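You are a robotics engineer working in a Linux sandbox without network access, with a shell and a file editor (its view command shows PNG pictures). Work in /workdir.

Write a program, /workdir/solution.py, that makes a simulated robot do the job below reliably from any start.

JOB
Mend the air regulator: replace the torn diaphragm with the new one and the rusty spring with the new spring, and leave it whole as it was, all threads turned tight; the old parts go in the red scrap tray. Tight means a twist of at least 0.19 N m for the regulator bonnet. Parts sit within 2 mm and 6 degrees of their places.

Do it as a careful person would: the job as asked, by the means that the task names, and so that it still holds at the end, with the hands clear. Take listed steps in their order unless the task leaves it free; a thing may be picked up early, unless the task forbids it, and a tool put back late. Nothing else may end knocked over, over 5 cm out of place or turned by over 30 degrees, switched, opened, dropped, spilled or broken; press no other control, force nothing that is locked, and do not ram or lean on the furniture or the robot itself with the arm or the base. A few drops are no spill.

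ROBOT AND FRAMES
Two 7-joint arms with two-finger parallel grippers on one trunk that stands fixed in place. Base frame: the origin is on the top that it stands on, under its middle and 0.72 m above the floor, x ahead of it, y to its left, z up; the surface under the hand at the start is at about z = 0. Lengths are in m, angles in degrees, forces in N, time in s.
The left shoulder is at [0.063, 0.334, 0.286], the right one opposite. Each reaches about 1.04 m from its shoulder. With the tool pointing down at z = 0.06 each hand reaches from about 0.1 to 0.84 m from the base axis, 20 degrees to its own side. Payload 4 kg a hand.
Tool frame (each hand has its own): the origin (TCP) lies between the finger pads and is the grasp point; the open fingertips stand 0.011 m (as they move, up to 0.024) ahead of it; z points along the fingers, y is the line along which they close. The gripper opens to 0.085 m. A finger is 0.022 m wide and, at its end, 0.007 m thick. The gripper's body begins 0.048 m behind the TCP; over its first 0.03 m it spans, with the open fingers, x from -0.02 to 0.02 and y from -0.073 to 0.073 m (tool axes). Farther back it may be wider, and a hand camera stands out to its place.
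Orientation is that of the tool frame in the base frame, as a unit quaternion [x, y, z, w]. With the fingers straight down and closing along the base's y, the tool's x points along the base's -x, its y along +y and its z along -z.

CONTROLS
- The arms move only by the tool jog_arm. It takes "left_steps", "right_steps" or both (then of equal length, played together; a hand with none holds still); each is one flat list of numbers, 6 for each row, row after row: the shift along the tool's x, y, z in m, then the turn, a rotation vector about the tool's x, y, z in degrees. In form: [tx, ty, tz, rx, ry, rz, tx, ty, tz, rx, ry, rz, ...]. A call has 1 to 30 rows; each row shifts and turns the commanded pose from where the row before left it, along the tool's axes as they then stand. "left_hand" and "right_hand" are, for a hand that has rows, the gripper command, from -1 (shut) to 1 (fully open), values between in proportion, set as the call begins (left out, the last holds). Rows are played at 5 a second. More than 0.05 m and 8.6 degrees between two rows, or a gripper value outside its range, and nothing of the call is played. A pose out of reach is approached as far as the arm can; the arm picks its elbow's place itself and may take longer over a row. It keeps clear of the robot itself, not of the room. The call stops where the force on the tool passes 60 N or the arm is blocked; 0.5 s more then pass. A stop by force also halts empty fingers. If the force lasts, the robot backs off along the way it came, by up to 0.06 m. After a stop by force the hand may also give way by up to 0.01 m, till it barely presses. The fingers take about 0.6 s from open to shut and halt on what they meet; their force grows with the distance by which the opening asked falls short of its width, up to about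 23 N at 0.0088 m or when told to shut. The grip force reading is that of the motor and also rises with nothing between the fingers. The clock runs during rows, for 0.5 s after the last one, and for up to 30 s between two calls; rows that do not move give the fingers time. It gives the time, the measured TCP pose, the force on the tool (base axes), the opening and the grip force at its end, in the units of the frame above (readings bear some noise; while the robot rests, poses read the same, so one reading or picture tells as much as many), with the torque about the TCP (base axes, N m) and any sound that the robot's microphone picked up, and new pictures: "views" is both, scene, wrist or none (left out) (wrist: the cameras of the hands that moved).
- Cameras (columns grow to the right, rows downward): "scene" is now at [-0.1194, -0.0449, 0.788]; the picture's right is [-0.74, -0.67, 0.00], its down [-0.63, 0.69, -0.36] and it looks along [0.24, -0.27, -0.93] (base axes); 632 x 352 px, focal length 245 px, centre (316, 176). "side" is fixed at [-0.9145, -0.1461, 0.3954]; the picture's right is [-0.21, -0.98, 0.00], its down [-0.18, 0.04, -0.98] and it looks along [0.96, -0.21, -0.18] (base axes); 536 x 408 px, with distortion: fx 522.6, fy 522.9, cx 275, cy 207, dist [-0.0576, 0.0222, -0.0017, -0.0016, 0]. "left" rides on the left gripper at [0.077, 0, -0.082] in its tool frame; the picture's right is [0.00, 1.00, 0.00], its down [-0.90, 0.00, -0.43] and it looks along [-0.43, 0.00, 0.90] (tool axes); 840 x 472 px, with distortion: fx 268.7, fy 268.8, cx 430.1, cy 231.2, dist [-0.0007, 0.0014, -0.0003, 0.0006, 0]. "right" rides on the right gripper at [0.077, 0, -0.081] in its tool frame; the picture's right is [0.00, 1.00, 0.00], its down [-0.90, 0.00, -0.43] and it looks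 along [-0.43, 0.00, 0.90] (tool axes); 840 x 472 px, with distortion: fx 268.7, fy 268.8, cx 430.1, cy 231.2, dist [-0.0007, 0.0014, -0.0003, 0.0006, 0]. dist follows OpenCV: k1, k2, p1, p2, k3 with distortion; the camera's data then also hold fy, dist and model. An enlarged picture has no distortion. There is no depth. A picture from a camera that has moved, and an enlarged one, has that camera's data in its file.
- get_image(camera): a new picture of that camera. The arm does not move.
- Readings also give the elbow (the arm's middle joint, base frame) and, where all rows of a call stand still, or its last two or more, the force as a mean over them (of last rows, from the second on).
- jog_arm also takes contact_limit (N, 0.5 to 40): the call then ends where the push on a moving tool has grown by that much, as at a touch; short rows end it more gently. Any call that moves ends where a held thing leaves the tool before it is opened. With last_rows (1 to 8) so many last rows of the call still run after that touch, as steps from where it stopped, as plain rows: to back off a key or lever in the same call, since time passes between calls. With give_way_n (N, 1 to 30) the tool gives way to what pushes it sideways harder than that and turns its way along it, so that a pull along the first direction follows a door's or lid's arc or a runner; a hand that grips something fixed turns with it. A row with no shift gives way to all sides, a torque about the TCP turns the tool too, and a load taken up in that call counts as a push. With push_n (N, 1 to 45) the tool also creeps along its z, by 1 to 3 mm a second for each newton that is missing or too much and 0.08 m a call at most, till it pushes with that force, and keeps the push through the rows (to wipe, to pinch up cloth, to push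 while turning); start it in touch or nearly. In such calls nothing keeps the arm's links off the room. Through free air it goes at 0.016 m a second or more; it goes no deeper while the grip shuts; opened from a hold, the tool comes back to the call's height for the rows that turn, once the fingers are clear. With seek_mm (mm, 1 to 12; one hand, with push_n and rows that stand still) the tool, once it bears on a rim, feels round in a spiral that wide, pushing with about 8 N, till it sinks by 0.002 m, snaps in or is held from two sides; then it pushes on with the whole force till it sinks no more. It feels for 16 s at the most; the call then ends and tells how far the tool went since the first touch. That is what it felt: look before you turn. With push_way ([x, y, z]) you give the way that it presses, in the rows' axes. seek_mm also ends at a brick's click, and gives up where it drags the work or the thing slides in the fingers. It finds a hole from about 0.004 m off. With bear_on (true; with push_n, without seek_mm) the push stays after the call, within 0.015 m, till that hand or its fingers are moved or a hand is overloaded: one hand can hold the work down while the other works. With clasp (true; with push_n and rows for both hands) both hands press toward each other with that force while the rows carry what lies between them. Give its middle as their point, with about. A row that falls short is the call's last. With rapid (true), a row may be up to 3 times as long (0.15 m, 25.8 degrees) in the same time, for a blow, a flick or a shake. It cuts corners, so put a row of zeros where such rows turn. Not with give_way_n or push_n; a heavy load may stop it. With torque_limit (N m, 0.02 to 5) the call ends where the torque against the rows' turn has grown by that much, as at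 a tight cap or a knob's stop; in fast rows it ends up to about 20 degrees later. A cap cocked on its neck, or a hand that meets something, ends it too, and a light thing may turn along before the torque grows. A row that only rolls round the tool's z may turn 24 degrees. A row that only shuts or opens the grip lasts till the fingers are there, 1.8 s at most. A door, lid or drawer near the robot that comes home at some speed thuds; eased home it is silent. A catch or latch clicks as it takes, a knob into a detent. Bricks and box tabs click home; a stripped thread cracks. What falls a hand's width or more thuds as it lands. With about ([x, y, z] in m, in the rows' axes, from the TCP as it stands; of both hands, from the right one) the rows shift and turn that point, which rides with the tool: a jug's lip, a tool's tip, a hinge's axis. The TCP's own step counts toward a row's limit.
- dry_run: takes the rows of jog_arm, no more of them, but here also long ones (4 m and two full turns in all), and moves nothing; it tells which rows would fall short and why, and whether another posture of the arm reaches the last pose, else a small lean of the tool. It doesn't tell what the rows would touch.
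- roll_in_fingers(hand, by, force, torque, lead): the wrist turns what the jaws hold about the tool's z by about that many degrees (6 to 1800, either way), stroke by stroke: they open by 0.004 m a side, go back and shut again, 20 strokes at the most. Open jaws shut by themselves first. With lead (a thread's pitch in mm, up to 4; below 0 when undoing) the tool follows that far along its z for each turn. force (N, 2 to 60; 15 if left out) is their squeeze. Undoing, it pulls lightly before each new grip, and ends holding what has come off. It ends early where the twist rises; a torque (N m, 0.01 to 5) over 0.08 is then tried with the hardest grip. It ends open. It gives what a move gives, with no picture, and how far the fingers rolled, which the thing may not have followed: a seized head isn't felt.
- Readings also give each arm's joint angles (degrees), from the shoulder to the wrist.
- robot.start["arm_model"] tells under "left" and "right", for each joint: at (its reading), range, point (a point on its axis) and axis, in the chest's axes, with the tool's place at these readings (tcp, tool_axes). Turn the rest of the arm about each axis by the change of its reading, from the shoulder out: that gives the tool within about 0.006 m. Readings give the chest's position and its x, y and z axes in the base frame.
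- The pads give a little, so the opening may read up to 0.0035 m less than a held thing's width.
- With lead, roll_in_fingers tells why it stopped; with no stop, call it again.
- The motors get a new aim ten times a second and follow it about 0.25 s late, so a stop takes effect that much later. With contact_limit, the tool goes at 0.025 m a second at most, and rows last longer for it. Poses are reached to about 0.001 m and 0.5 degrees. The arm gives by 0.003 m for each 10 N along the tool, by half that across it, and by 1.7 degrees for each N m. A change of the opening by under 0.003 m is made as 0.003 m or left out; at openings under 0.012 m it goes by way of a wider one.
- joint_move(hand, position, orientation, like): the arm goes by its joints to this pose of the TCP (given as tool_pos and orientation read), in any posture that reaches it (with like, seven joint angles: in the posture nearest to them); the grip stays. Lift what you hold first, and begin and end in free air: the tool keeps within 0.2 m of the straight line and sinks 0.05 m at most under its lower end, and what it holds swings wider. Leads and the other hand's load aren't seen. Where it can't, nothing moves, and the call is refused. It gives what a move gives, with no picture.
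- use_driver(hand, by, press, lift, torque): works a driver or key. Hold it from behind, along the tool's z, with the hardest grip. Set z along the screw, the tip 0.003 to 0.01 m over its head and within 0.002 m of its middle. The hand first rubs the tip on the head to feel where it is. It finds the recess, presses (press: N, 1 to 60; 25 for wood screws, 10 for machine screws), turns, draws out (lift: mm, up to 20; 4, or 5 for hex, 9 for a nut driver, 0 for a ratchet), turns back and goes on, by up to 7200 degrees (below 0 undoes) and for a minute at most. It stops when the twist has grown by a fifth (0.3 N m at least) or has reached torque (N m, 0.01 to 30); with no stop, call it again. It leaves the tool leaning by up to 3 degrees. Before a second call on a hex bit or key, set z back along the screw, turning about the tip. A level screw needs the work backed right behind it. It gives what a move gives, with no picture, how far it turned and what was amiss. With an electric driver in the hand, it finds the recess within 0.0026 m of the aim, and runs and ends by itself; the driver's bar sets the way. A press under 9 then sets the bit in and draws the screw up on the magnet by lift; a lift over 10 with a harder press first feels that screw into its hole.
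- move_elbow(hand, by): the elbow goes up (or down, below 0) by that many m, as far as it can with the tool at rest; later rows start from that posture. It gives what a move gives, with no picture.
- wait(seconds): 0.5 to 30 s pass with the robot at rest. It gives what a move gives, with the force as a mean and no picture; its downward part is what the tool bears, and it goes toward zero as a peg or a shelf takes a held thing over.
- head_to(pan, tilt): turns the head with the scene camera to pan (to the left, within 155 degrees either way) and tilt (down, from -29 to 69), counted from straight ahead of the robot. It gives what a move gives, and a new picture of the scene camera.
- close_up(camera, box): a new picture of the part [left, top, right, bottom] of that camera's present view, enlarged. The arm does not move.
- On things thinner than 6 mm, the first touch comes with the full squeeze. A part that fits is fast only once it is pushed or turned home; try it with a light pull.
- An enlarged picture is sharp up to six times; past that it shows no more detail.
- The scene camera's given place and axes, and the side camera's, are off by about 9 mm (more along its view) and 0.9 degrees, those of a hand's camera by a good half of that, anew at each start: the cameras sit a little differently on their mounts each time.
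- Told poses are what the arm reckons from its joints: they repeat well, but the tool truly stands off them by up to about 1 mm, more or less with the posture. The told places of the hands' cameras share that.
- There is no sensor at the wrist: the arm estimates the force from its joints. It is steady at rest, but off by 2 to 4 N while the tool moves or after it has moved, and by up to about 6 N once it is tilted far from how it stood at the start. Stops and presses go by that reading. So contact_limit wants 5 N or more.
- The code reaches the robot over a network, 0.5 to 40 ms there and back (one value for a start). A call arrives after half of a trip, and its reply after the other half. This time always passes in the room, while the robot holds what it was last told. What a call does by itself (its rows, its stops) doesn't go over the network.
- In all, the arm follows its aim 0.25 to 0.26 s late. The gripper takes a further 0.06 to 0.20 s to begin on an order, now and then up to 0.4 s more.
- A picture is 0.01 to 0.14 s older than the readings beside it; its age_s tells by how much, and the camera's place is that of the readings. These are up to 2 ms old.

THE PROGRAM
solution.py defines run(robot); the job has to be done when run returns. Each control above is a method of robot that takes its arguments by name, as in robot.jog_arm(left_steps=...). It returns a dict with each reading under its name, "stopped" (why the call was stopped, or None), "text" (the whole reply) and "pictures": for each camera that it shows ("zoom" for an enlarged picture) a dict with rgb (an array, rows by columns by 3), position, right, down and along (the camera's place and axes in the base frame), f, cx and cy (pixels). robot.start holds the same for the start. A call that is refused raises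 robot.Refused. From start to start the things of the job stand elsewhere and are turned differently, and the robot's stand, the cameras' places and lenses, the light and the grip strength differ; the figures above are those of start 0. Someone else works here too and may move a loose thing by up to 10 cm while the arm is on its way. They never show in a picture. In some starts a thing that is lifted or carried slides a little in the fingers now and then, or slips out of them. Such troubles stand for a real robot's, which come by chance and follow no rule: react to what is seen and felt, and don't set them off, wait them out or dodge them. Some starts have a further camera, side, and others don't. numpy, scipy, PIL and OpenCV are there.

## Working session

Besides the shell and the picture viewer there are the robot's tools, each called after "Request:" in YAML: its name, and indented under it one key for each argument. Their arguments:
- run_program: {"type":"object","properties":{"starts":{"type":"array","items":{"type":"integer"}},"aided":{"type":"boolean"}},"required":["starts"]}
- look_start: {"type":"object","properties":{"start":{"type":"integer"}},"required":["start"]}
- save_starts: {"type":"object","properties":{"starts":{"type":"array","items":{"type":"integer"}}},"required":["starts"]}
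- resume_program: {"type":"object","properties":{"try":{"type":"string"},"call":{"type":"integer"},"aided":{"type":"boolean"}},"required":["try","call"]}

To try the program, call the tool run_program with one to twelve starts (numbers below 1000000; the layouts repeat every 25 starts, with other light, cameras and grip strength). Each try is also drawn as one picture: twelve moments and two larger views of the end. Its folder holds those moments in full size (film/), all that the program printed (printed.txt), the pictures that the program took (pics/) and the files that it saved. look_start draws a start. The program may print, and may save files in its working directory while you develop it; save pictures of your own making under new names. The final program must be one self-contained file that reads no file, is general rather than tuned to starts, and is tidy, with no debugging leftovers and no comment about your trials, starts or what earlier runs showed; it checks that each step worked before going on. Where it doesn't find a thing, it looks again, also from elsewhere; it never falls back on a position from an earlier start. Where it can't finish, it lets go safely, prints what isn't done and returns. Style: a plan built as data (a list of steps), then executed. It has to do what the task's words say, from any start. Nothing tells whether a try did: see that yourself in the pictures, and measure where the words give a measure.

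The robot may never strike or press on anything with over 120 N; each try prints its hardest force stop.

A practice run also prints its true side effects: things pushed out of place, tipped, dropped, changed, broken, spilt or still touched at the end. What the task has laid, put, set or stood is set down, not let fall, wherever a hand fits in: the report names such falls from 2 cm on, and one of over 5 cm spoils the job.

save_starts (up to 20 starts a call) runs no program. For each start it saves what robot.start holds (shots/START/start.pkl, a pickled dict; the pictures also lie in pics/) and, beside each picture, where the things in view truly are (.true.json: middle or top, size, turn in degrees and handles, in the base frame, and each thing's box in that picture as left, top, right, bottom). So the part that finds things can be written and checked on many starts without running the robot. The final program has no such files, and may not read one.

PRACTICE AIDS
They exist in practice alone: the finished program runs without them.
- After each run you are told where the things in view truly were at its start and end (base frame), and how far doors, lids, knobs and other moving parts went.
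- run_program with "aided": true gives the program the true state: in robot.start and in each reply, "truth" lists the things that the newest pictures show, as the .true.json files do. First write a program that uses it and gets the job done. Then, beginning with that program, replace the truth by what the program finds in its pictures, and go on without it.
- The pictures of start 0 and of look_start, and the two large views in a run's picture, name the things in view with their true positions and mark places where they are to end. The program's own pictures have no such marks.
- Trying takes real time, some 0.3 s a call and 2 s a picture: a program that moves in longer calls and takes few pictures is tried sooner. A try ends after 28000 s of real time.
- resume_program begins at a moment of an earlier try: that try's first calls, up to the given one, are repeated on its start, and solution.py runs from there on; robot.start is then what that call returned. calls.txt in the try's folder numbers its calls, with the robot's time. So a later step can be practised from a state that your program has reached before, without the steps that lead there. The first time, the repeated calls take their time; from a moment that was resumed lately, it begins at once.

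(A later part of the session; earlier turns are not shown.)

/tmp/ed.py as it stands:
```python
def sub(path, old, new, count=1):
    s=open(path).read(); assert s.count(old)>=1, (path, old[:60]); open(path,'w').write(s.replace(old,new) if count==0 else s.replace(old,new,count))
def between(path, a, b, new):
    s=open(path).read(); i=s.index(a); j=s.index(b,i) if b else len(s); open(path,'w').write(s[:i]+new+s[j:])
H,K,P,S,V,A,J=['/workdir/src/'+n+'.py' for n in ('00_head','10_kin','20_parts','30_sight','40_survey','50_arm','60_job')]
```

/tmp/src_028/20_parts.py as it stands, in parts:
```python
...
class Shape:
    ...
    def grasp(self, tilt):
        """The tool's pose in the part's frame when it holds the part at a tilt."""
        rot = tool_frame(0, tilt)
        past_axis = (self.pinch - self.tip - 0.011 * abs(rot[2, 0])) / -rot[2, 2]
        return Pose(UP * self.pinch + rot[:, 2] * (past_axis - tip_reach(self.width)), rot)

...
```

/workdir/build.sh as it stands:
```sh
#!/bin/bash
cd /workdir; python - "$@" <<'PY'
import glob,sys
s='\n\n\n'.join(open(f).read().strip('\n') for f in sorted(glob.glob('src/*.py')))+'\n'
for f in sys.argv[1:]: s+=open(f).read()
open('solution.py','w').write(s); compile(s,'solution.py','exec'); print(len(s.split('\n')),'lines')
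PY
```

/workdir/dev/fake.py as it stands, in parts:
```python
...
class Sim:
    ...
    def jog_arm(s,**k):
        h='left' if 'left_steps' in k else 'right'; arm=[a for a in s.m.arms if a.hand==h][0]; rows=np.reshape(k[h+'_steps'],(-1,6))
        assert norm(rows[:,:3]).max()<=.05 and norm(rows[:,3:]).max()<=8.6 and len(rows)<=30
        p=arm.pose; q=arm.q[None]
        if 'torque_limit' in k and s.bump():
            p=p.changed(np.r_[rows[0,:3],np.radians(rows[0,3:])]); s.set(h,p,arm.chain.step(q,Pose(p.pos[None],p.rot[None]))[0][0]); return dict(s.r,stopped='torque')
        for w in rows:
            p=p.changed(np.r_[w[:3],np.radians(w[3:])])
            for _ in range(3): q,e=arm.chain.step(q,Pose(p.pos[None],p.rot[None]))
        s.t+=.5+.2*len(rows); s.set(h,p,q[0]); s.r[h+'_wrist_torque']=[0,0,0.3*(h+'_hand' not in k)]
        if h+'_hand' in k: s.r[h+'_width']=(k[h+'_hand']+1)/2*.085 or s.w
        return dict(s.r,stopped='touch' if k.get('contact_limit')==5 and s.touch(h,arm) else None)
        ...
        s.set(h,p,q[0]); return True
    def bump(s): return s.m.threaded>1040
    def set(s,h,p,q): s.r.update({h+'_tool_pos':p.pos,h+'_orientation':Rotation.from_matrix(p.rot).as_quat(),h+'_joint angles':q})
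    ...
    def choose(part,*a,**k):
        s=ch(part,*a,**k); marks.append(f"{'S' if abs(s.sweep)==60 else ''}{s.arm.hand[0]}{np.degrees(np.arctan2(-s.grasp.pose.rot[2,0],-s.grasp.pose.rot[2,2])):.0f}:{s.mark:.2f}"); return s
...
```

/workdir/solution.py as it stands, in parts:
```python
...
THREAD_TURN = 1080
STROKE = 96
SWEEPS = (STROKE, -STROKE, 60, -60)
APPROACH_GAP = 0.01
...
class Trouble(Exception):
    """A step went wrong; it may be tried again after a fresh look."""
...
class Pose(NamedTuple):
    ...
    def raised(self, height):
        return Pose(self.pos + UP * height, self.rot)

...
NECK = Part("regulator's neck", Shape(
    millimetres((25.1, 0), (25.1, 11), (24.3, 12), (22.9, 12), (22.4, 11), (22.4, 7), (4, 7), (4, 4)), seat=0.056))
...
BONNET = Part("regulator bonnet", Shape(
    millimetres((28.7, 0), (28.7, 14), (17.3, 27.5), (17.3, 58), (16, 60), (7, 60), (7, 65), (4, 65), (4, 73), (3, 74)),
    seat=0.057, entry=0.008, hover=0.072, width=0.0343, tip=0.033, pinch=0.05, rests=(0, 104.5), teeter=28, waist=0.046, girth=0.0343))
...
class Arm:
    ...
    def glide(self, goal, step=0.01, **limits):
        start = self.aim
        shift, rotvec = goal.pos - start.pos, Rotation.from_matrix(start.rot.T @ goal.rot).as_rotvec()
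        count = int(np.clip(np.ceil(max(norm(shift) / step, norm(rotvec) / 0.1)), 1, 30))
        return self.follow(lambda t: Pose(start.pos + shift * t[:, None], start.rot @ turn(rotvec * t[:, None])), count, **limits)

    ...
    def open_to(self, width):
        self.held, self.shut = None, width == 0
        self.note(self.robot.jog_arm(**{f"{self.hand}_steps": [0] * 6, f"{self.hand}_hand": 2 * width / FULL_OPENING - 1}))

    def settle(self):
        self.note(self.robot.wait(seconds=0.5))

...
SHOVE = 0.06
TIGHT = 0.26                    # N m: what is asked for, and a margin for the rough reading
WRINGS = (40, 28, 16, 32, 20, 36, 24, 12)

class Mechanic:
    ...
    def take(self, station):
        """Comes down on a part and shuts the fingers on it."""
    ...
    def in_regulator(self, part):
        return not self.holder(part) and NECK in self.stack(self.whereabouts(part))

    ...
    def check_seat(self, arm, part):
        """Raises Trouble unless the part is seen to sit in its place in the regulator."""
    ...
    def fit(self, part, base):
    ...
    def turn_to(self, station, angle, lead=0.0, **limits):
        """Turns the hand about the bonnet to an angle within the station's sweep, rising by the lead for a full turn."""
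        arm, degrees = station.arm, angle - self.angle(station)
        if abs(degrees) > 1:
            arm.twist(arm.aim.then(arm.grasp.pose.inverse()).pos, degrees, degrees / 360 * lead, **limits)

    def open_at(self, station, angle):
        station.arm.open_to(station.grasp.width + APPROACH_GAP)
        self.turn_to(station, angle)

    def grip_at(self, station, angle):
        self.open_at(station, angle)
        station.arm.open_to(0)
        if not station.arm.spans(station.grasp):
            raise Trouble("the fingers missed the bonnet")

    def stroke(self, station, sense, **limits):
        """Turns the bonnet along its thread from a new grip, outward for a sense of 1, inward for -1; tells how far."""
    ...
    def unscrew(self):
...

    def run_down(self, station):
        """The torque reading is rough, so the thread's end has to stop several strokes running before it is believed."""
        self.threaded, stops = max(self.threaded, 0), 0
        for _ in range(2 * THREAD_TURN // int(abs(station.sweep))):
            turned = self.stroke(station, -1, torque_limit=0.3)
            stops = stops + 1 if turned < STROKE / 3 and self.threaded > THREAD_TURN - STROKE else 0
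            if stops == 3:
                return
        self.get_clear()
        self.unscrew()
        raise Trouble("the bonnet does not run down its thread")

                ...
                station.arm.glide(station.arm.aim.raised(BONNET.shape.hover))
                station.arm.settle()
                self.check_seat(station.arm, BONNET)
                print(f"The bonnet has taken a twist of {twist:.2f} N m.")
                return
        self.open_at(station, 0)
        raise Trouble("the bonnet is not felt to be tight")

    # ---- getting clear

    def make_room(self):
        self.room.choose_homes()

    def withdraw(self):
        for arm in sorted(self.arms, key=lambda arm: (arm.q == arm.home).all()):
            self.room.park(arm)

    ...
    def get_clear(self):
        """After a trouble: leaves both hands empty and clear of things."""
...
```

View /workdir/runs/066_start2059/film.png

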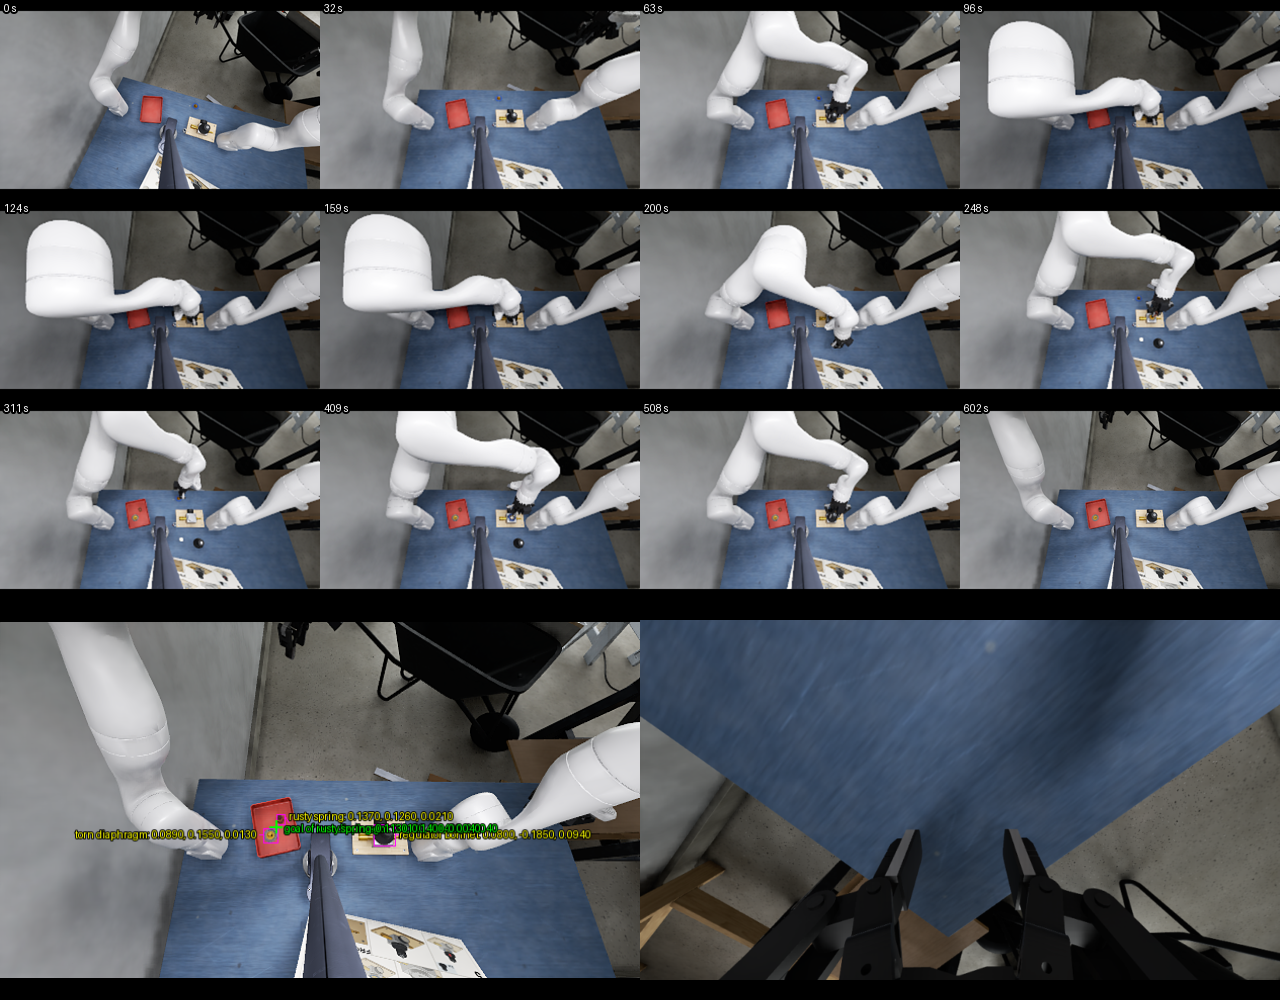

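```bash
cd /workdir; for s in 2066 2049 2050 2051 2052 2053 2054 2055 2056 2057 2058 2059; do echo "== $s: $(tail -22 runs/066_start$s/calls.txt | awk '{printf "%s:%s:%s ", $1,$2,substr($4,1,3)}')"; done
```

```text
== 2066: 351:602.0:jog 352:602.7:jog 353:604.0:jog 354:605.1:jog 355:606.9:jog 356:607.8:jog 357:608.5:jog 358:609.5:jog 359:610.6:jog 360:613.3:jog 361:614.3:jog 362:615.0:jog 363:616.3:jog 364:617.3:jog 365:619.2:jog 366:620.1:jog 367:620.9:jog 368:623.4:jog 369:625.5:jog 370:626.5:wai 371:626.6:clo 372:630.2:joi 
== 2049: 329:571.6:jog 330:572.9:jog 331:574.0:jog 332:575.2:jog 333:576.6:jog 334:578.1:jog 335:579.0:jog 336:580.1:jog 337:581.6:jog 338:584.9:jog 339:586.2:jog 340:587.0:jog 341:588.5:jog 342:590.1:jog 343:592.8:jog 344:593.7:jog 345:594.4:jog 346:596.7:jog 347:598.9:jog 348:599.9:wai 349:599.9:clo 350:607.2:joi 
== 2050: 354:655.9:jog 355:657.0:jog 356:657.9:jog 357:658.8:jog 358:659.9:jog 359:660.7:jog 360:662.0:jog 361:662.8:jog 362:664.4:jog 363:665.2:jog 364:666.3:jog 365:667.0:jog 366:668.1:jog 367:671.5:jog 368:672.8:jog 369:673.5:jog 370:675.4:jog 371:677.5:jog 372:678.5:wai 373:678.5:clo 374:682.7:joi 375:686.6:joi 
== 2051: 334:606.8:jog 335:608.4:jog 336:609.6:jog 337:610.5:jog 338:611.6:jog 339:613.2:jog 340:614.1:jog 341:615.2:jog 342:615.9:jog 343:617.5:jog 344:618.4:jog 345:619.2:jog 346:620.0:jog 347:621.5:jog 348:624.9:jog 349:625.8:jog 350:626.5:jog 351:628.2:jog 352:630.3:jog 353:631.3:wai 354:631.3:clo 355:639.2:joi 
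== 2052: 332:576.2:jog 333:577.7:jog 334:578.8:jog 335:579.9:jog 336:581.5:jog 337:582.5:jog 338:583.4:jog 339:584.1:jog 340:585.5:jog 341:586.4:jog 342:587.3:jog 343:588.0:jog 344:589.0:jog 345:592.3:jog 346:593.2:jog 347:593.9:jog 348:595.9:jog 349:598.0:jog 350:599.0:wai 351:599.0:clo 352:611.9:joi 353:613.1:joi 
== 2053: 331:555.2:jog 332:557.0:jog 333:557.8:jog 334:558.7:jog 335:560.3:jog 336:561.5:jog 337:562.4:jog 338:563.5:jog 339:564.6:jog 340:568.0:jog 341:569.0:jog 342:569.8:jog 343:571.3:jog 344:572.4:jog 345:574.9:jog 346:575.8:jog 347:576.5:jog 348:578.8:jog 349:580.9:jog 350:581.9:wai 351:581.9:clo 352:593.0:joi 
== 2054: 343:615.9:jog 344:617.4:jog 345:618.3:jog 346:619.6:jog 347:621.2:jog 348:622.1:jog 349:623.5:jog 350:624.2:jog 351:625.4:jog 352:626.3:jog 353:627.2:jog 354:628.0:jog 355:629.6:jog 356:632.9:jog 357:634.3:jog 358:635.0:jog 359:636.5:jog 360:638.7:jog 361:639.7:wai 362:639.7:clo 363:642.4:joi 364:651.0:joi 
== 2055: 342:604.1:jog 343:605.2:jog 344:606.3:jog 345:607.2:jog 346:608.1:jog 347:609.0:jog 348:610.0:jog 349:611.1:jog 350:612.0:jog 351:613.1:jog 352:614.2:jog 353:615.3:jog 354:616.2:jog 355:617.6:jog 356:621.0:jog 357:622.3:jog 358:623.0:jog 359:625.1:jog 360:627.2:jog 361:628.2:wai 362:628.2:clo 363:636.6:joi 
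== 2056: 327:558.0:jog 328:559.1:jog 329:560.3:jog 330:561.2:jog 331:562.1:jog 332:563.2:jog 333:564.2:jog 334:565.1:jog 335:565.8:jog 336:567.0:jog 337:567.8:jog 338:568.9:jog 339:569.6:jog 340:571.1:jog 341:574.4:jog 342:575.7:jog 343:576.5:jog 344:579.4:jog 345:581.6:jog 346:582.6:wai 347:582.7:clo 348:589.9:joi 
== 2057: 343:633.4:jog 344:634.8:jog 345:636.5:jog 346:637.4:jog 347:638.5:jog 348:639.5:jog 349:640.3:jog 350:641.2:jog 351:642.0:jog 352:643.1:jog 353:644.0:jog 354:645.0:jog 355:645.7:jog 356:646.8:jog 357:650.1:jog 358:651.1:jog 359:651.8:jog 360:653.7:jog 361:655.9:jog 362:656.9:wai 363:656.9:clo 364:665.4:joi 
== 2058: 335:586.1:jog 336:587.2:jog 337:588.1:jog 338:589.0:jog 339:590.5:jog 340:591.3:jog 341:592.2:jog 342:592.9:jog 343:594.6:jog 344:597.9:jog 345:598.8:jog 346:599.5:jog 347:601.0:jog 348:602.7:jog 349:605.2:jog 350:606.1:jog 351:606.8:jog 352:608.2:jog 353:610.3:jog 354:611.3:wai 355:611.3:clo 356:621.5:joi 
== 2059: 331:568.9:jog 332:570.5:jog 333:571.4:jog 334:572.4:jog 335:573.1:jog 336:574.7:jog 337:575.5:jog 338:576.5:jog 339:577.2:jog 340:578.8:jog 341:579.6:jog 342:580.6:jog 343:581.3:jog 344:582.9:jog 345:586.2:jog 346:587.7:jog 347:588.5:jog 348:590.4:jog 349:592.5:jog 350:593.5:wai 351:593.5:clo 352:602.0:joi 
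```

Request:
run_program:
  starts: [2060,2061,2062,2063,2064,2065,2067,2068,2069,2070,2071,2072]

```text
start 2060: the program ran to its end; ended at 572 s after 346 calls; force stops 0; side effects: none; picture: runs/067_start2060/film.png
truly, at the start (base frame, m): new diaphragm middle [0.055, -0.096, 0.009], turned -113.0 degrees; new spring middle [0.271, -0.337, 0.017], turned 97.0 degrees; regulator bonnet middle [0.095, -0.209, 0.094], turned -45.0 degrees; scrap top [0.299, -0.492, 0.004], turned -18.0 degrees; regulator leaflet middle [0.407, -0.053, 0.133], turned -46.0 degrees; red scrap tray middle [0.299, -0.492, 0.015], turned -18.0 degrees
truly, at the end (base frame, m): new diaphragm middle [0.095, -0.209, 0.072], turned -33.0 degrees; new spring middle [0.095, -0.208, 0.084], turned 57.0 degrees; regulator bonnet middle [0.095, -0.209, 0.094], turned 143.0 degrees; torn diaphragm middle [0.295, -0.51, 0.013], turned -5.0 degrees; rusty spring middle [0.314, -0.452, 0.021], turned 2.0 degrees; scrap top [0.299, -0.492, 0.004], turned -18.0 degrees; regulator leaflet middle [0.407, -0.053, 0.133], turned -46.0 degrees
Done: calibrate the hand cameras.
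Done: map the bench.
Done: locate the regulator.
Done: locate the scrap tray.
Done: locate the new diaphragm.
Done: locate the new spring.
Done: choose where the idle arm waits.
Done: unscrew the bonnet.
Done: lay the bonnet aside.
Done: lay the spring button aside.
Done: scrap the rusty spring.
Done: scrap the torn diaphragm.
Done: fit the new diaphragm.
Done: fit the new spring.
Done: put the spring button back.
Done: put the bonnet back.
The bonnet has taken a twist of 0.43 N m.
Done: screw the bonnet tight.
Done: take the hands away.

start 2061: the program ran to its end; ended at 619 s after 359 calls; force stops 0; side effects: none; picture: runs/067_start2061/film.png
truly, at the start (base frame, m): new diaphragm middle [0.153, -0.029, 0.009], turned 175.0 degrees; new spring middle [0.218, -0.206, 0.017], turned -24.0 degrees; regulator bonnet middle [0.13, -0.185, 0.094], turned 90.0 degrees; scrap top [0.155, 0.146, 0.004], turned 67.0 degrees
truly, at the end (base frame, m): new diaphragm middle [0.13, -0.185, 0.072], turned 175.0 degrees; new spring middle [0.13, -0.185, 0.084], turned -34.0 degrees; regulator bonnet middle [0.13, -0.185, 0.094], turned 114.0 degrees; torn diaphragm middle [0.138, 0.155, 0.013], turned 70.0 degrees; rusty spring middle [0.192, 0.131, 0.021], turned 70.0 degrees; scrap top [0.155, 0.146, 0.004], turned 67.0 degrees
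Done: calibrate the hand cameras.
Done: map the bench.
Done: locate the regulator.
Done: locate the scrap tray.
Done: locate the new diaphragm.
Done: locate the new spring.
Done: choose where the idle arm waits.
Done: unscrew the bonnet.
Done: lay the bonnet aside.
Done: lay the spring button aside.
Done: scrap the rusty spring.
Done: scrap the torn diaphragm.
Done: fit the new diaphragm.
Done: fit the new spring.
Done: put the spring button back.
Done: put the bonnet back.
The bonnet has taken a twist of 0.52 N m.
Done: screw the bonnet tight.
Done: take the hands away.

start 2062: the program ran to its end; ended at 644 s after 360 calls; force stops 0; side effects: none; picture: runs/067_start2062/film.png
truly, at the start (base frame, m): new diaphragm middle [0.097, 0.08, 0.009], turned -110.0 degrees; new spring middle [0.188, -0.056, 0.017], turned 113.0 degrees; regulator bonnet middle [0.03, -0.135, 0.094], turned 90.0 degrees; scrap top [0.062, 0.202, 0.004], turned 91.0 degrees
truly, at the end (base frame, m): new diaphragm middle [0.03, -0.135, 0.072], turned -157.0 degrees; new spring middle [0.03, -0.136, 0.084], turned 88.0 degrees; regulator bonnet middle [0.03, -0.135, 0.094], turned -79.0 degrees; torn diaphragm middle [0.1, 0.224, 0.013], turned -111.0 degrees; rusty spring middle [0.06, 0.204, 0.021], turned -10.0 degrees; scrap top [0.062, 0.202, 0.004], turned 91.0 degrees
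Done: calibrate the hand cameras.
Done: map the bench.
Done: locate the regulator.
Done: locate the scrap tray.
Done: locate the new diaphragm.
Done: locate the new spring.
Done: choose where the idle arm waits.
Done: unscrew the bonnet.
Done: lay the bonnet aside.
Done: lay the spring button aside.
Done: scrap the rusty spring.
Done: scrap the torn diaphragm.
Done: fit the new diaphragm.
Done: fit the new spring.
Done: put the spring button back.
Done: put the bonnet back.
The bonnet has taken a twist of 0.50 N m.
Done: screw the bonnet tight.
Done: take the hands away.

start 2063: the program ran to its end; ended at 666 s after 373 calls; force stops 0; side effects: none; picture: runs/067_start2063/film.png
truly, at the start (base frame, m): new diaphragm middle [0.198, -0.334, 0.009], turned 107.0 degrees; new spring middle [0.228, -0.207, 0.017], turned 26.0 degrees; regulator bonnet middle [0.095, -0.209, 0.094], turned -45.0 degrees; scrap top [0.318, -0.389, 0.004], turned -42.0 degrees; regulator leaflet middle [0.377, -0.152, 0.133], turned -46.0 degrees; red scrap tray middle [0.318, -0.389, 0.015], turned -42.0 degrees
truly, at the end (base frame, m): new diaphragm middle [0.095, -0.208, 0.072], turned -176.0 degrees; new spring middle [0.095, -0.209, 0.084], turned 134.0 degrees; regulator bonnet middle [0.095, -0.209, 0.094], turned 135.0 degrees; torn diaphragm middle [0.292, -0.42, 0.013], turned -5.0 degrees; rusty spring middle [0.332, -0.376, 0.021], turned 11.0 degrees; scrap top [0.318, -0.39, 0.004], turned -42.0 degrees; regulator leaflet middle [0.377, -0.152, 0.133], turned -46.0 degrees
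Done: calibrate the hand cameras.
Done: map the bench.
Done: locate the regulator.
Done: locate the scrap tray.
Done: locate the new diaphragm.
Done: locate the new spring.
Done: choose where the idle arm waits.
Done: unscrew the bonnet.
Done: lay the bonnet aside.
Done: lay the spring button aside.
Done: scrap the rusty spring.
Done: scrap the torn diaphragm.
Trouble while trying to fit the new diaphragm: the fingers missed the new diaphragm.
Done: fit the new diaphragm.
Done: fit the new spring.
Done: put the spring button back.
Done: put the bonnet back.
The bonnet has taken a twist of 0.65 N m.
Done: screw the bonnet tight.
Done: take the hands away.

start 2064: the program ran to its end; ended at 2193 s after 1231 calls; force stops 0; side effects: none; picture: runs/067_start2064/film.png
truly, at the start (base frame, m): new diaphragm middle [0.167, -0.324, 0.009], turned 171.0 degrees; new spring middle [0.036, -0.113, 0.017], turned -140.0 degrees; regulator bonnet middle [0.095, -0.209, 0.094], turned -45.0 degrees; scrap top [0.294, -0.453, 0.004], turned -42.0 degrees; regulator leaflet middle [0.31, -0.023, 0.133], turned -50.0 degrees; red scrap tray middle [0.294, -0.453, 0.015], turned -42.0 degrees
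truly, at the end (base frame, m): new diaphragm middle [0.095, -0.208, 0.072], turned -139.0 degrees; new spring middle [0.096, -0.208, 0.084], turned -61.0 degrees; regulator bonnet middle [0.095, -0.209, 0.094], turned 167.0 degrees; torn diaphragm middle [0.281, -0.469, 0.013], turned -5.0 degrees; rusty spring middle [0.322, -0.425, 0.021], turned -84.0 degrees; scrap top [0.294, -0.453, 0.004], turned -42.0 degrees; regulator leaflet middle [0.31, -0.023, 0.133], turned -50.0 degrees
Done: calibrate the hand cameras.
Done: map the bench.
Done: locate the regulator.
Done: locate the scrap tray.
Done: locate the new diaphragm.
Done: locate the new spring.
Done: choose where the idle arm waits.
Done: unscrew the bonnet.
Done: lay the bonnet aside.
Done: lay the spring button aside.
Done: scrap the rusty spring.
Done: scrap the torn diaphragm.
Done: fit the new diaphragm.
Done: fit the new spring.
Done: put the spring button back.
Done: put the bonnet back.
Trouble while trying to screw the bonnet tight: the bonnet does not run down its thread.
Trouble while trying to screw the bonnet tight: the bonnet does not run down its thread.
Trouble while trying to screw the bonnet tight: the bonnet does not run down its thread.
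Trouble while trying to screw the bonnet tight: the bonnet does not run down its thread.
The bonnet has taken a twist of 0.27 N m.
Done: screw the bonnet tight.
Done: take the hands away.

start 2065: the program ran to its end; ended at 648 s after 356 calls; force stops 0; side effects: none; picture: runs/067_start2065/film.png
truly, at the start (base frame, m): new diaphragm middle [0.166, -0.339, 0.009], turned -67.0 degrees; new spring middle [0.222, -0.235, 0.017], turned -43.0 degrees; regulator bonnet middle [0.095, -0.209, 0.094], turned -45.0 degrees; scrap top [0.31, -0.399, 0.004], turned -31.0 degrees; regulator leaflet middle [0.431, -0.082, 0.133], turned -59.0 degrees; red scrap tray middle [0.31, -0.399, 0.015], turned -31.0 degrees
truly, at the end (base frame, m): new diaphragm middle [0.095, -0.208, 0.072], turned 18.0 degrees; new spring middle [0.095, -0.208, 0.084], turned -63.0 degrees; spring button middle [0.095, -0.209, 0.103], turned -115.0 degrees; regulator bonnet middle [0.095, -0.209, 0.094], turned 121.0 degrees; torn diaphragm middle [0.301, -0.416, 0.013], turned 5.0 degrees; rusty spring middle [0.331, -0.366, 0.021], turned 14.0 degrees; scrap top [0.31, -0.399, 0.004], turned -31.0 degrees; regulator leaflet middle [0.431, -0.082, 0.133], turned -59.0 degrees
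Done: calibrate the hand cameras.
Done: map the bench.
Done: locate the regulator.
Done: locate the scrap tray.
Done: locate the new diaphragm.
Done: locate the new spring.
Done: choose where the idle arm waits.
Done: unscrew the bonnet.
Done: lay the bonnet aside.
Done: lay the spring button aside.
Done: scrap the rusty spring.
Done: scrap the torn diaphragm.
Trouble while trying to fit the new diaphragm: the new diaphragm is not where it was.
Done: fit the new diaphragm.
Done: fit the new spring.
Done: put the spring button back.
Done: put the bonnet back.
The bonnet has taken a twist of 0.46 N m.
Done: screw the bonnet tight.
Done: take the hands away.

start 2067: the program ran to its end; ended at 684 s after 375 calls; force stops 0; side effects: none; picture: runs/067_start2067/film.png
truly, at the start (base frame, m): new diaphragm middle [0.163, -0.209, 0.009], turned -40.0 degrees; new spring middle [0.003, -0.259, 0.017], turned 97.0 degrees; regulator bonnet middle [0.025, -0.138, 0.094], turned -45.0 degrees; scrap top [0.225, -0.369, 0.004], turned -60.0 degrees; regulator leaflet middle [0.221, 0.061, 0.133], turned -33.0 degrees; red scrap tray middle [0.225, -0.369, 0.015], turned -60.0 degrees
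truly, at the end (base frame, m): new diaphragm middle [0.025, -0.138, 0.072], turned 69.0 degrees; new spring middle [0.025, -0.137, 0.084], turned 36.0 degrees; regulator bonnet middle [0.025, -0.138, 0.094], turned -174.0 degrees; torn diaphragm middle [0.208, -0.379, 0.013], turned -85.0 degrees; rusty spring middle [0.261, -0.349, 0.021], turned -65.0 degrees; scrap top [0.225, -0.369, 0.004], turned -60.0 degrees; regulator leaflet middle [0.221, 0.061, 0.133], turned -33.0 degrees
Done: calibrate the hand cameras.
Done: map the bench.
Done: locate the regulator.
Done: locate the scrap tray.
Done: locate the new diaphragm.
Done: locate the new spring.
Done: choose where the idle arm waits.
Done: unscrew the bonnet.
Done: lay the bonnet aside.
Done: lay the spring button aside.
Done: scrap the rusty spring.
Done: scrap the torn diaphragm.
Trouble while trying to fit the new diaphragm: the fingers missed the new diaphragm.
Done: fit the new diaphragm.
Done: fit the new spring.
Done: put the spring button back.
Done: put the bonnet back.
The bonnet has taken a twist of 0.27 N m.
Done: screw the bonnet tight.
Done: take the hands away.

start 2068: the program ran to its end; ended at 710 s after 373 calls; force stops 0; side effects: none; picture: runs/067_start2068/film.png
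truly, at the start (base frame, m): new diaphragm middle [0.183, -0.05, 0.009], turned 68.0 degrees; new spring middle [0.12, 0.02, 0.017], turned 25.0 degrees; regulator bonnet middle [0.08, -0.185, 0.094], turned 90.0 degrees; scrap top [0.023, 0.148, 0.004], turned 94.0 degrees
truly, at the end (base frame, m): new diaphragm middle [0.08, -0.185, 0.072], turned 68.0 degrees; new spring middle [0.08, -0.185, 0.084], turned 34.0 degrees; regulator bonnet middle [0.08, -0.185, 0.094], turned -103.0 degrees; torn diaphragm middle [0.044, 0.147, 0.013], turned 10.0 degrees; rusty spring middle [-0.017, 0.145, 0.021], turned -90.0 degrees; scrap top [0.023, 0.148, 0.004], turned 94.0 degrees
Done: calibrate the hand cameras.
Done: map the bench.
Done: locate the regulator.
Done: locate the scrap tray.
Done: locate the new diaphragm.
Done: locate the new spring.
Done: choose where the idle arm waits.
Done: unscrew the bonnet.
Done: lay the bonnet aside.
Done: lay the spring button aside.
Done: scrap the rusty spring.
Done: scrap the torn diaphragm.
Done: fit the new diaphragm.
Done: fit the new spring.
Trouble while trying to put the spring button back: the fingers missed the spring button.
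Done: put the spring button back.
Done: put the bonnet back.
The bonnet has taken a twist of 0.43 N m.
Done: screw the bonnet tight.
Done: take the hands away.

start 2069: the program ran to its end; ended at 607 s after 350 calls; force stops 0; side effects: none; picture: runs/067_start2069/film.png
truly, at the start (base frame, m): new diaphragm middle [0.168, 0.02, 0.009], turned -25.0 degrees; new spring middle [0.172, -0.057, 0.017], turned -19.0 degrees; regulator bonnet middle [0.08, -0.085, 0.094], turned 90.0 degrees; scrap top [0.076, 0.154, 0.004], turned 75.0 degrees
truly, at the end (base frame, m): new diaphragm middle [0.08, -0.085, 0.072], turned -25.0 degrees; new spring middle [0.08, -0.085, 0.084], turned -63.0 degrees; regulator bonnet middle [0.08, -0.085, 0.094], turned 80.0 degrees; torn diaphragm middle [0.037, 0.163, 0.013], turned 151.0 degrees; rusty spring middle [0.09, 0.128, 0.021], turned 40.0 degrees; scrap top [0.076, 0.154, 0.004], turned 75.0 degrees
Done: calibrate the hand cameras.
Done: map the bench.
Done: locate the regulator.
Done: locate the scrap tray.
Done: locate the new diaphragm.
Done: locate the new spring.
Done: choose where the idle arm waits.
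Done: unscrew the bonnet.
Done: lay the bonnet aside.
Done: lay the spring button aside.
Done: scrap the rusty spring.
Done: scrap the torn diaphragm.
Done: fit the new diaphragm.
Done: fit the new spring.
Done: put the spring button back.
Done: put the bonnet back.
The bonnet has taken a twist of 0.57 N m.
Done: screw the bonnet tight.
Done: take the hands away.

start 2070: the program ran to its end; ended at 660 s after 358 calls; force stops 0; side effects: none; picture: runs/067_start2070/film.png
truly, at the start (base frame, m): new diaphragm middle [0.215, -0.032, 0.009], turned -159.0 degrees; new spring middle [0.117, 0.031, 0.017], turned -99.0 degrees; regulator bonnet middle [0.08, -0.085, 0.094], turned 90.0 degrees; scrap top [0.079, 0.167, 0.004], turned 64.0 degrees
truly, at the end (base frame, m): new diaphragm middle [0.08, -0.085, 0.072], turned -49.0 degrees; new spring middle [0.08, -0.084, 0.084], turned -60.0 degrees; regulator bonnet middle [0.08, -0.085, 0.094], turned 1.0 degrees; torn diaphragm middle [0.044, 0.184, 0.013], turned -17.0 degrees; rusty spring middle [0.088, 0.14, 0.021], turned 33.0 degrees; scrap top [0.079, 0.167, 0.004], turned 64.0 degrees
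Done: calibrate the hand cameras.
Done: map the bench.
Done: locate the regulator.
Done: locate the scrap tray.
Done: locate the new diaphragm.
Done: locate the new spring.
Done: choose where the idle arm waits.
Done: unscrew the bonnet.
Done: lay the bonnet aside.
Done: lay the spring button aside.
Done: scrap the rusty spring.
Done: scrap the torn diaphragm.
Done: fit the new diaphragm.
Done: fit the new spring.
Done: put the spring button back.
Done: put the bonnet back.
The bonnet has taken a twist of 0.50 N m.
Done: screw the bonnet tight.
Done: take the hands away.

start 2071: the program ran to its end; ended at 611 s after 360 calls; force stops 0; side effects: none; picture: runs/067_start2071/film.png
truly, at the start (base frame, m): new diaphragm middle [0.13, -0.066, 0.009], turned -165.0 degrees; new spring middle [0.161, -0.144, 0.017], turned -166.0 degrees; regulator bonnet middle [0.03, -0.135, 0.094], turned 90.0 degrees; scrap top [0.09, 0.174, 0.004], turned 112.0 degrees
truly, at the end (base frame, m): new diaphragm middle [0.03, -0.135, 0.072], turned 166.0 degrees; new spring middle [0.03, -0.135, 0.084], turned -163.0 degrees; regulator bonnet middle [0.03, -0.135, 0.094], turned -57.0 degrees; torn diaphragm middle [0.109, 0.18, 0.013], turned 12.0 degrees; rusty spring middle [0.046, 0.176, 0.021], turned 11.0 degrees; scrap top [0.09, 0.174, 0.004], turned 112.0 degrees
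Done: calibrate the hand cameras.
Done: map the bench.
Done: locate the regulator.
Done: locate the scrap tray.
Done: locate the new diaphragm.
Done: locate the new spring.
Done: choose where the idle arm waits.
Done: unscrew the bonnet.
Done: lay the bonnet aside.
Done: lay the spring button aside.
Done: scrap the rusty spring.
Done: scrap the torn diaphragm.
Done: fit the new diaphragm.
Done: fit the new spring.
Done: put the spring button back.
Done: put the bonnet back.
The bonnet has taken a twist of 0.29 N m.
Done: screw the bonnet tight.
Done: take the hands away.

start 2072: the program ran to its end; ended at 613 s after 352 calls; force stops 0; side effects: none; picture: runs/067_start2072/film.png
truly, at the start (base frame, m): new diaphragm middle [0.252, 0.005, 0.009], turned -103.0 degrees; new spring middle [0.031, -0.11, 0.017], turned 53.0 degrees; regulator bonnet middle [0.13, -0.035, 0.094], turned 90.0 degrees; scrap top [0.162, 0.161, 0.004], turned -6.0 degrees; red scrap tray middle [0.162, 0.161, 0.015], turned -6.0 degrees
truly, at the end (base frame, m): new diaphragm middle [0.13, -0.035, 0.072], turned -163.0 degrees; new spring middle [0.13, -0.035, 0.084], turned 109.0 degrees; regulator bonnet middle [0.13, -0.035, 0.094], turned -50.0 degrees; torn diaphragm middle [0.183, 0.178, 0.013], turned 150.0 degrees; rusty spring middle [0.139, 0.143, 0.021], turned 120.0 degrees; scrap top [0.162, 0.161, 0.004], turned -6.0 degrees; red scrap tray middle [0.162, 0.161, 0.015], turned -6.0 degrees
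Done: calibrate the hand cameras.
Done: map the bench.
Done: locate the regulator.
Done: locate the scrap tray.
Done: locate the new diaphragm.
Done: locate the new spring.
Done: choose where the idle arm waits.
Done: unscrew the bonnet.
Done: lay the bonnet aside.
Done: lay the spring button aside.
Done: scrap the rusty spring.
Done: scrap the torn diaphragm.
Done: fit the new diaphragm.
Done: fit the new spring.
Done: put the spring button back.
Done: put the bonnet back.
The bonnet has taken a twist of 0.44 N m.
Done: screw the bonnet tight.
Done: take the hands away.
```

```bash
cd /workdir; ls runs/067_start2064 | head -20; python - <<'EOF'
L=[l.split() for l in open('runs/067_start2064/calls.txt')]
L=[l for l in L if l and l[0].isdigit()]
prev=0;out=[]
for l in L:
    t=float(l[1]); out.append(f"{l[0]}:{l[3][:3]}:{t-prev:.1f}" if l[3]!='jog_arm' else f"{t-prev:.1f}"); prev=t
print(' '.join(out[240:620]))
print('....')
print(' '.join(out[-140:]))
EOF
```

```text
calls.txt
film
film.png
pics
printed.txt
solution.py
2.2 242:wai:1.0 243:clo:0.0 244:joi:6.5 245:joi:1.3 246:wai:1.0 247:clo:0.0 248:clo:0.6 249:clo:0.4 2.4 1.9 0.7 3.1 1.1 1.6 256:wai:1.0 257:clo:0.0 258:clo:0.5 1.7 260:joi:1.5 261:joi:2.3 262:wai:1.0 263:clo:0.1 1.3 2.9 2.3 1.7 3.0 269:wai:1.0 270:clo:0.0 271:joi:2.7 272:wai:1.1 273:clo:0.0 274:clo:0.8 1.1 2.8 0.7 3.0 1.0 2.1 281:wai:1.1 282:clo:0.0 2.0 284:joi:1.8 285:joi:4.4 286:joi:2.0 287:joi:4.3 288:wai:1.1 289:clo:0.0 1.3 3.0 0.9 1.1 3.0 1.6 2.1 0.9 1.5 1.5 2.3 1.0 1.7 1.2 2.0 0.9 1.6 0.9 4.1 1.0 3.1 1.0 1.8 1.1 1.6 1.4 1.4 1.0 1.1 1.5 1.6 1.1 1.1 1.8 4.3 1.1 2.8 1.8 1.8 0.9 1.6 1.6 1.6 0.9 1.4 0.9 2.4 0.9 1.8 1.6 2.1 0.9 1.4 1.6 2.5 1.0 1.9 1.2 3.3 1.0 2.3 1.5 2.6 1.0 1.7 1.7 1.9 0.9 1.6 1.4 2.1 0.9 1.8 1.1 3.0 0.9 2.4 0.9 2.1 0.9 1.4 1.1 2.7 0.9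 2.0 1.4 3.2 1.0 2.9 1.7 1.7 0.9 1.0 0.9 1.0 0.9 1.3 387:joi:3.4 388:joi:3.3 389:joi:2.1 390:joi:8.1 391:wai:1.0 392:clo:0.0 1.3 2.9 1.7 0.9 3.2 1.5 3.4 0.9 3.3 1.6 3.2 0.9 3.0 1.7 3.2 0.9 3.0 1.5 3.1 1.0 3.1 1.2 3.3 0.9 3.2 0.9 3.0 1.1 3.1 1.2 3.1 1.0 3.1 1.5 3.1 0.9 3.3 1.5 2.9 1.0 3.1 1.7 3.1 1.0 3.7 1.6 3.0 1.0 3.1 1.5 2.9 1.4 1.6 2.0 3.2 448:wai:1.1 449:clo:0.0 450:wai:1.9 451:clo:0.0 452:joi:3.4 453:joi:1.7 454:wai:1.0 455:clo:0.0 1.6 3.1 0.7 2.3 0.9 2.2 462:wai:1.0 463:clo:0.0 1.4 465:joi:2.6 466:wai:1.0 467:clo:0.0 1.4 2.9 1.7 1.9 2.9 473:wai:1.1 474:clo:0.0 475:joi:3.7 476:joi:2.3 477:joi:2.4 478:joi:1.5 479:wai:1.0 480:clo:0.1 481:clo:0.8 1.2 2.8 0.7 3.6 1.0 2.1 488:wai:1.1 489:clo:0.0 1.7 491:joi:3.5 492:joi:6.1 493:joi:2.0 494:joi:4.3 495:wai:1.1 496:clo:0.0 1.3 3.0 1.4 1.0 2.9 1.1 3.5 0.9 3.0 1.1 2.4 1.1 1.8 1.4 1.9 1.0 1.7 1.2 3.5 0.9 2.9 1.5 1.7 1.2 1.5 1.9 3.2 0.9 2.0 0.9 2.7 1.0 1.5 1.2 2.6 1.1 2.0 1.1 2.4 1.1 1.6 1.1 3.4 0.9 2.4 1.6 2.7 0.9 2.3 1.5 2.2 0.9 1.8 1.4 2.4 1.0 1.5 1.2 1.4 1.1 1.2 1.6 2.5 1.0 1.9 1.7 1.7 1.0 1.3 1.7 1.7 1.0 1.5 1.0 1.7 1.0 1.5 1.6 2.3 0.9 1.8 1.4 1.5 1.0 1.3 1.0 2.8 0.9 2.1 1.7 1.9 1.0 0.9 1.0 0.9 1.0 1.3 594:joi:3.3 595:joi:3.3 596:joi:2.1 597:joi:8.0 598:wai:1.0 599:clo:0.0 1.3 2.9 1.7 1.1 3.3 0.9 3.2 1.0 3.0 1.2 3.1 1.0 3.1 1.1 3.2 1.1 3.2 1.5 3.2 0.9 3.8
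....
1.1 2.2 1088:wai:1.0 1089:clo:0.0 1.3 1091:joi:2.5 1092:wai:1.0 1093:clo:0.1 1.3 2.9 1.6 1.7 3.0 1099:wai:1.0 1100:clo:0.0 1101:joi:2.1 1102:joi:3.5 1103:joi:1.6 1104:joi:2.0 1105:wai:1.0 1106:clo:0.0 1107:clo:0.7 1.1 2.7 0.8 3.4 1.1 2.3 1114:wai:1.1 1115:clo:0.0 1.6 1117:joi:5.6 1118:joi:3.9 1119:joi:2.0 1120:joi:4.3 1121:wai:1.0 1122:clo:0.0 1.3 2.9 1.5 0.9 2.9 1.5 3.9 0.9 2.7 1.7 2.1 1.1 1.8 0.9 1.9 1.0 1.1 1.7 2.3 0.9 2.0 1.4 1.7 1.0 1.5 1.0 2.2 1.0 1.7 1.2 2.1 0.9 1.8 0.9 2.9 1.0 2.1 1.7 2.9 0.9 2.8 1.4 3.6 0.9 2.6 1.4 2.2 0.9 1.8 0.9 2.4 0.9 2.0 1.1 3.6 1.0 2.3 1.2 1.5 1.1 1.2 0.9 2.9 1.0 2.1 1.5 2.3 1.1 1.6 1.4 3.8 0.9 3.1 1.7 3.7 1.0 2.9 1.5 1.6 1.0 1.5 1.0 1.2 1.1 1.0 1.4 1.1 0.9 1.0 1.1 1.2 0.9 0.9 1.7 3.3 1.4 0.7 2.2 2.1 1222:wai:1.1 1223:clo:0.0 1224:joi:3.7 1225:joi:2.9
```

View /workdir/runs/067_start2064/film.png

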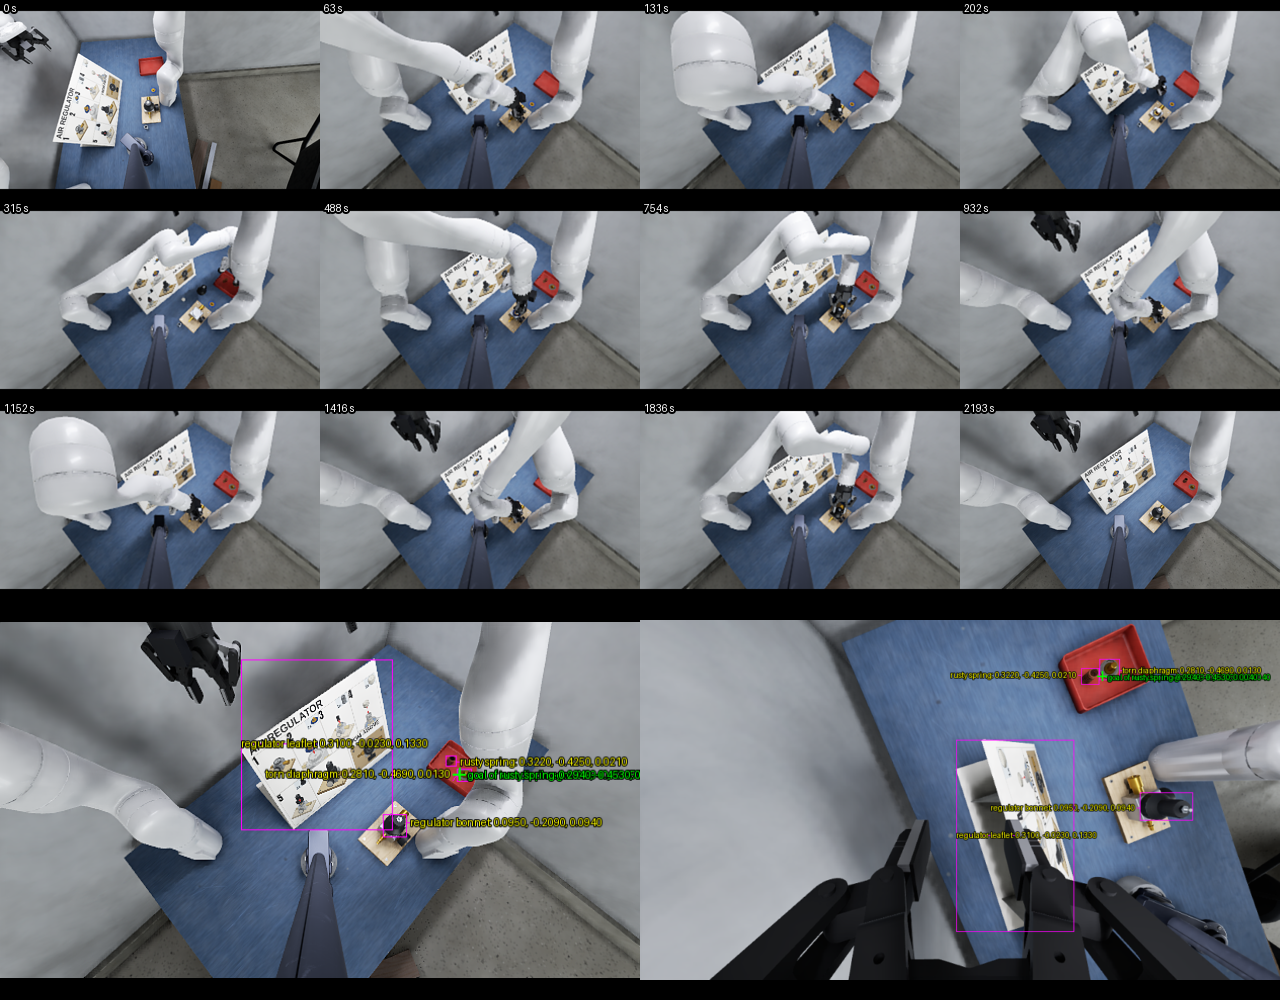

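```bash
cd /workdir; python - <<'EOF'
exec(open('/tmp/ed.py').read())
between(J,'    def run_down(self, station):','    # ---- getting clear','''    def at_thread_end(self):
        return self.threaded > THREAD_TURN - STROKE

    def run_down(self, station):
        """Screws the bonnet in; tells whether the thread's end, which is only roughly felt, stopped three strokes running."""
        self.threaded, stops, tried = max(self.threaded, 0), 0, 0
        while stops < 3 and tried < 2 * THREAD_TURN:
            turned = self.stroke(station, -1, torque_limit=0.3)
            stops = stops + 1 if turned < STROKE / 3 and self.at_thread_end() else 0
            tried += max(turned, STROKE / 4)
        return stops == 3

    def wring(self, station):
        """Turns on slowly, letting the fingers slide to ever other places on the flats, till it has twice been felt tight.

        The twist is the drop in torque as the fingers open. Tells the lesser of the two, or None.
        """
        arm, start, twists = station.arm, max(0, station.sweep), []
        for degrees in WRINGS:
            self.grip_at(station, start)
            self.turn_to(station, start - degrees, step=3)
            held = arm.torque[2]
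            arm.open_to(station.grasp.width + APPROACH_GAP)
            if held - arm.torque[2] > TIGHT:
                twists.append(held - arm.torque[2])
            if len(twists) == 2:
                return min(twists)
        return None

    def tighten(self):
        if not self.in_regulator(BONNET):
            self.fit(BONNET, NECK)
        station = self.choose(BONNET, sweeps=SWEEPS)
        self.take(station)
        stopped = self.run_down(station)
        twist = self.at_thread_end() and self.wring(station)
        self.open_at(station, 0)
        if not twist:
            if not stopped:
                self.get_clear()
                self.unscrew()
            raise Trouble("the bonnet does not come tight")
        station.arm.glide(station.arm.aim.raised(BONNET.shape.hover))
        station.arm.settle()
        self.check_seat(station.arm, BONNET)
        print(f"The bonnet has twice taken a twist of {twist:.2f} N m or more.")

''')
sub(J,'TIGHT = 0.26 ','TIGHT = 0.22 ')
sub(J,'WRINGS = (40, 28, 16, 32, 20, 36, 24, 12)','WRINGS = (40, 28, 16, 32, 20, 36, 24, 12, 38, 26, 18, 34)')
EOF
./build.sh; (python dev/fake.py 0 & python dev/fake.py 14; wait); cp -r src /tmp/src_068; cp solution.py /tmp/final_e.py; cp solution.py dev/final_e_backup.txt
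```

```text
1767 lines
The bonnet has twice taken a twist of 0.30 N m or more.
0 l40:0.62 l20:0.95 l30:0.97 r30:0.48 l-30:0.92 l10:0.96 l20:0.84 l20:0.98 r40:0.44 noroute 0 sim 488s swings 38 cpu 7
The bonnet has twice taken a twist of 0.30 N m or more.
14 l20:0.54 l10:0.97 l20:0.98 l30:0.92 l20:0.93 l10:0.94 l10:0.97 l20:0.97 l20:0.54 noroute 0 sim 464s swings 32 cpu 8
```

```bash
cd /workdir; sed "s/def bump(s): return s.m.threaded>1040/def bump(s): return False/" dev/fake.py > /tmp/fake_a.py; sed "s/def bump(s): return s.m.threaded>1040/def bump(s): return False/; s/0.3\*(h+'_hand' not in k)/0/" dev/fake.py > /tmp/fake_b.py; sed "s/0.3\*(h+'_hand' not in k)/0/" dev/fake.py > /tmp/fake_c.py; sed "s/def bump(s): return s.m.threaded>1040/def bump(s): return True/" dev/fake.py > /tmp/fake_d.py; for v in a b c d; do (python /tmp/fake_$v.py 16 2>&1 | sed "s/^/$v: /" | cut -c1-200) & done; wait; cmp solution.py /tmp/final_e.py
```

```text
a: The bonnet has twice taken a twist of 0.30 N m or more.
a: 16 r-0:0.95 r-0:0.96 r20:0.98 l30:0.86 r-0:0.92 r-0:0.94 r-0:0.99 r10:0.97 r-0:0.99 noroute 0 sim 538s swings 39 cpu 16
c:    TROUBLE screw the bonnet tight the bonnet does not come tight
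c: 16 r-0:0.95 r-0:0.96 r20:0.98 l30:0.86 r-0:0.92 r-0:0.94 r-0:0.99 r10:0.97 r-0:0.99 noroute 0 sim 504s swings 37 cpu 17
d:    TROUBLE screw the bonnet tight the bonnet does not come tight
d: 16 r-0:0.95 r-0:0.96 r20:0.98 l30:0.86 r-0:0.92 r-0:0.94 r-0:0.99 r10:0.97 r-0:0.99 r-0:1.00 noroute 0 sim 611s swings 38 cpu 19
b:    TROUBLE screw the bonnet tight the bonnet does not come tight
b: 16 r-0:0.95 r-0:0.96 r20:0.98 l30:0.86 r-0:0.92 r-0:0.94 r-0:0.99 r10:0.97 r-0:0.99 r-0:1.00 noroute 0 sim 695s swings 38 cpu 19
```

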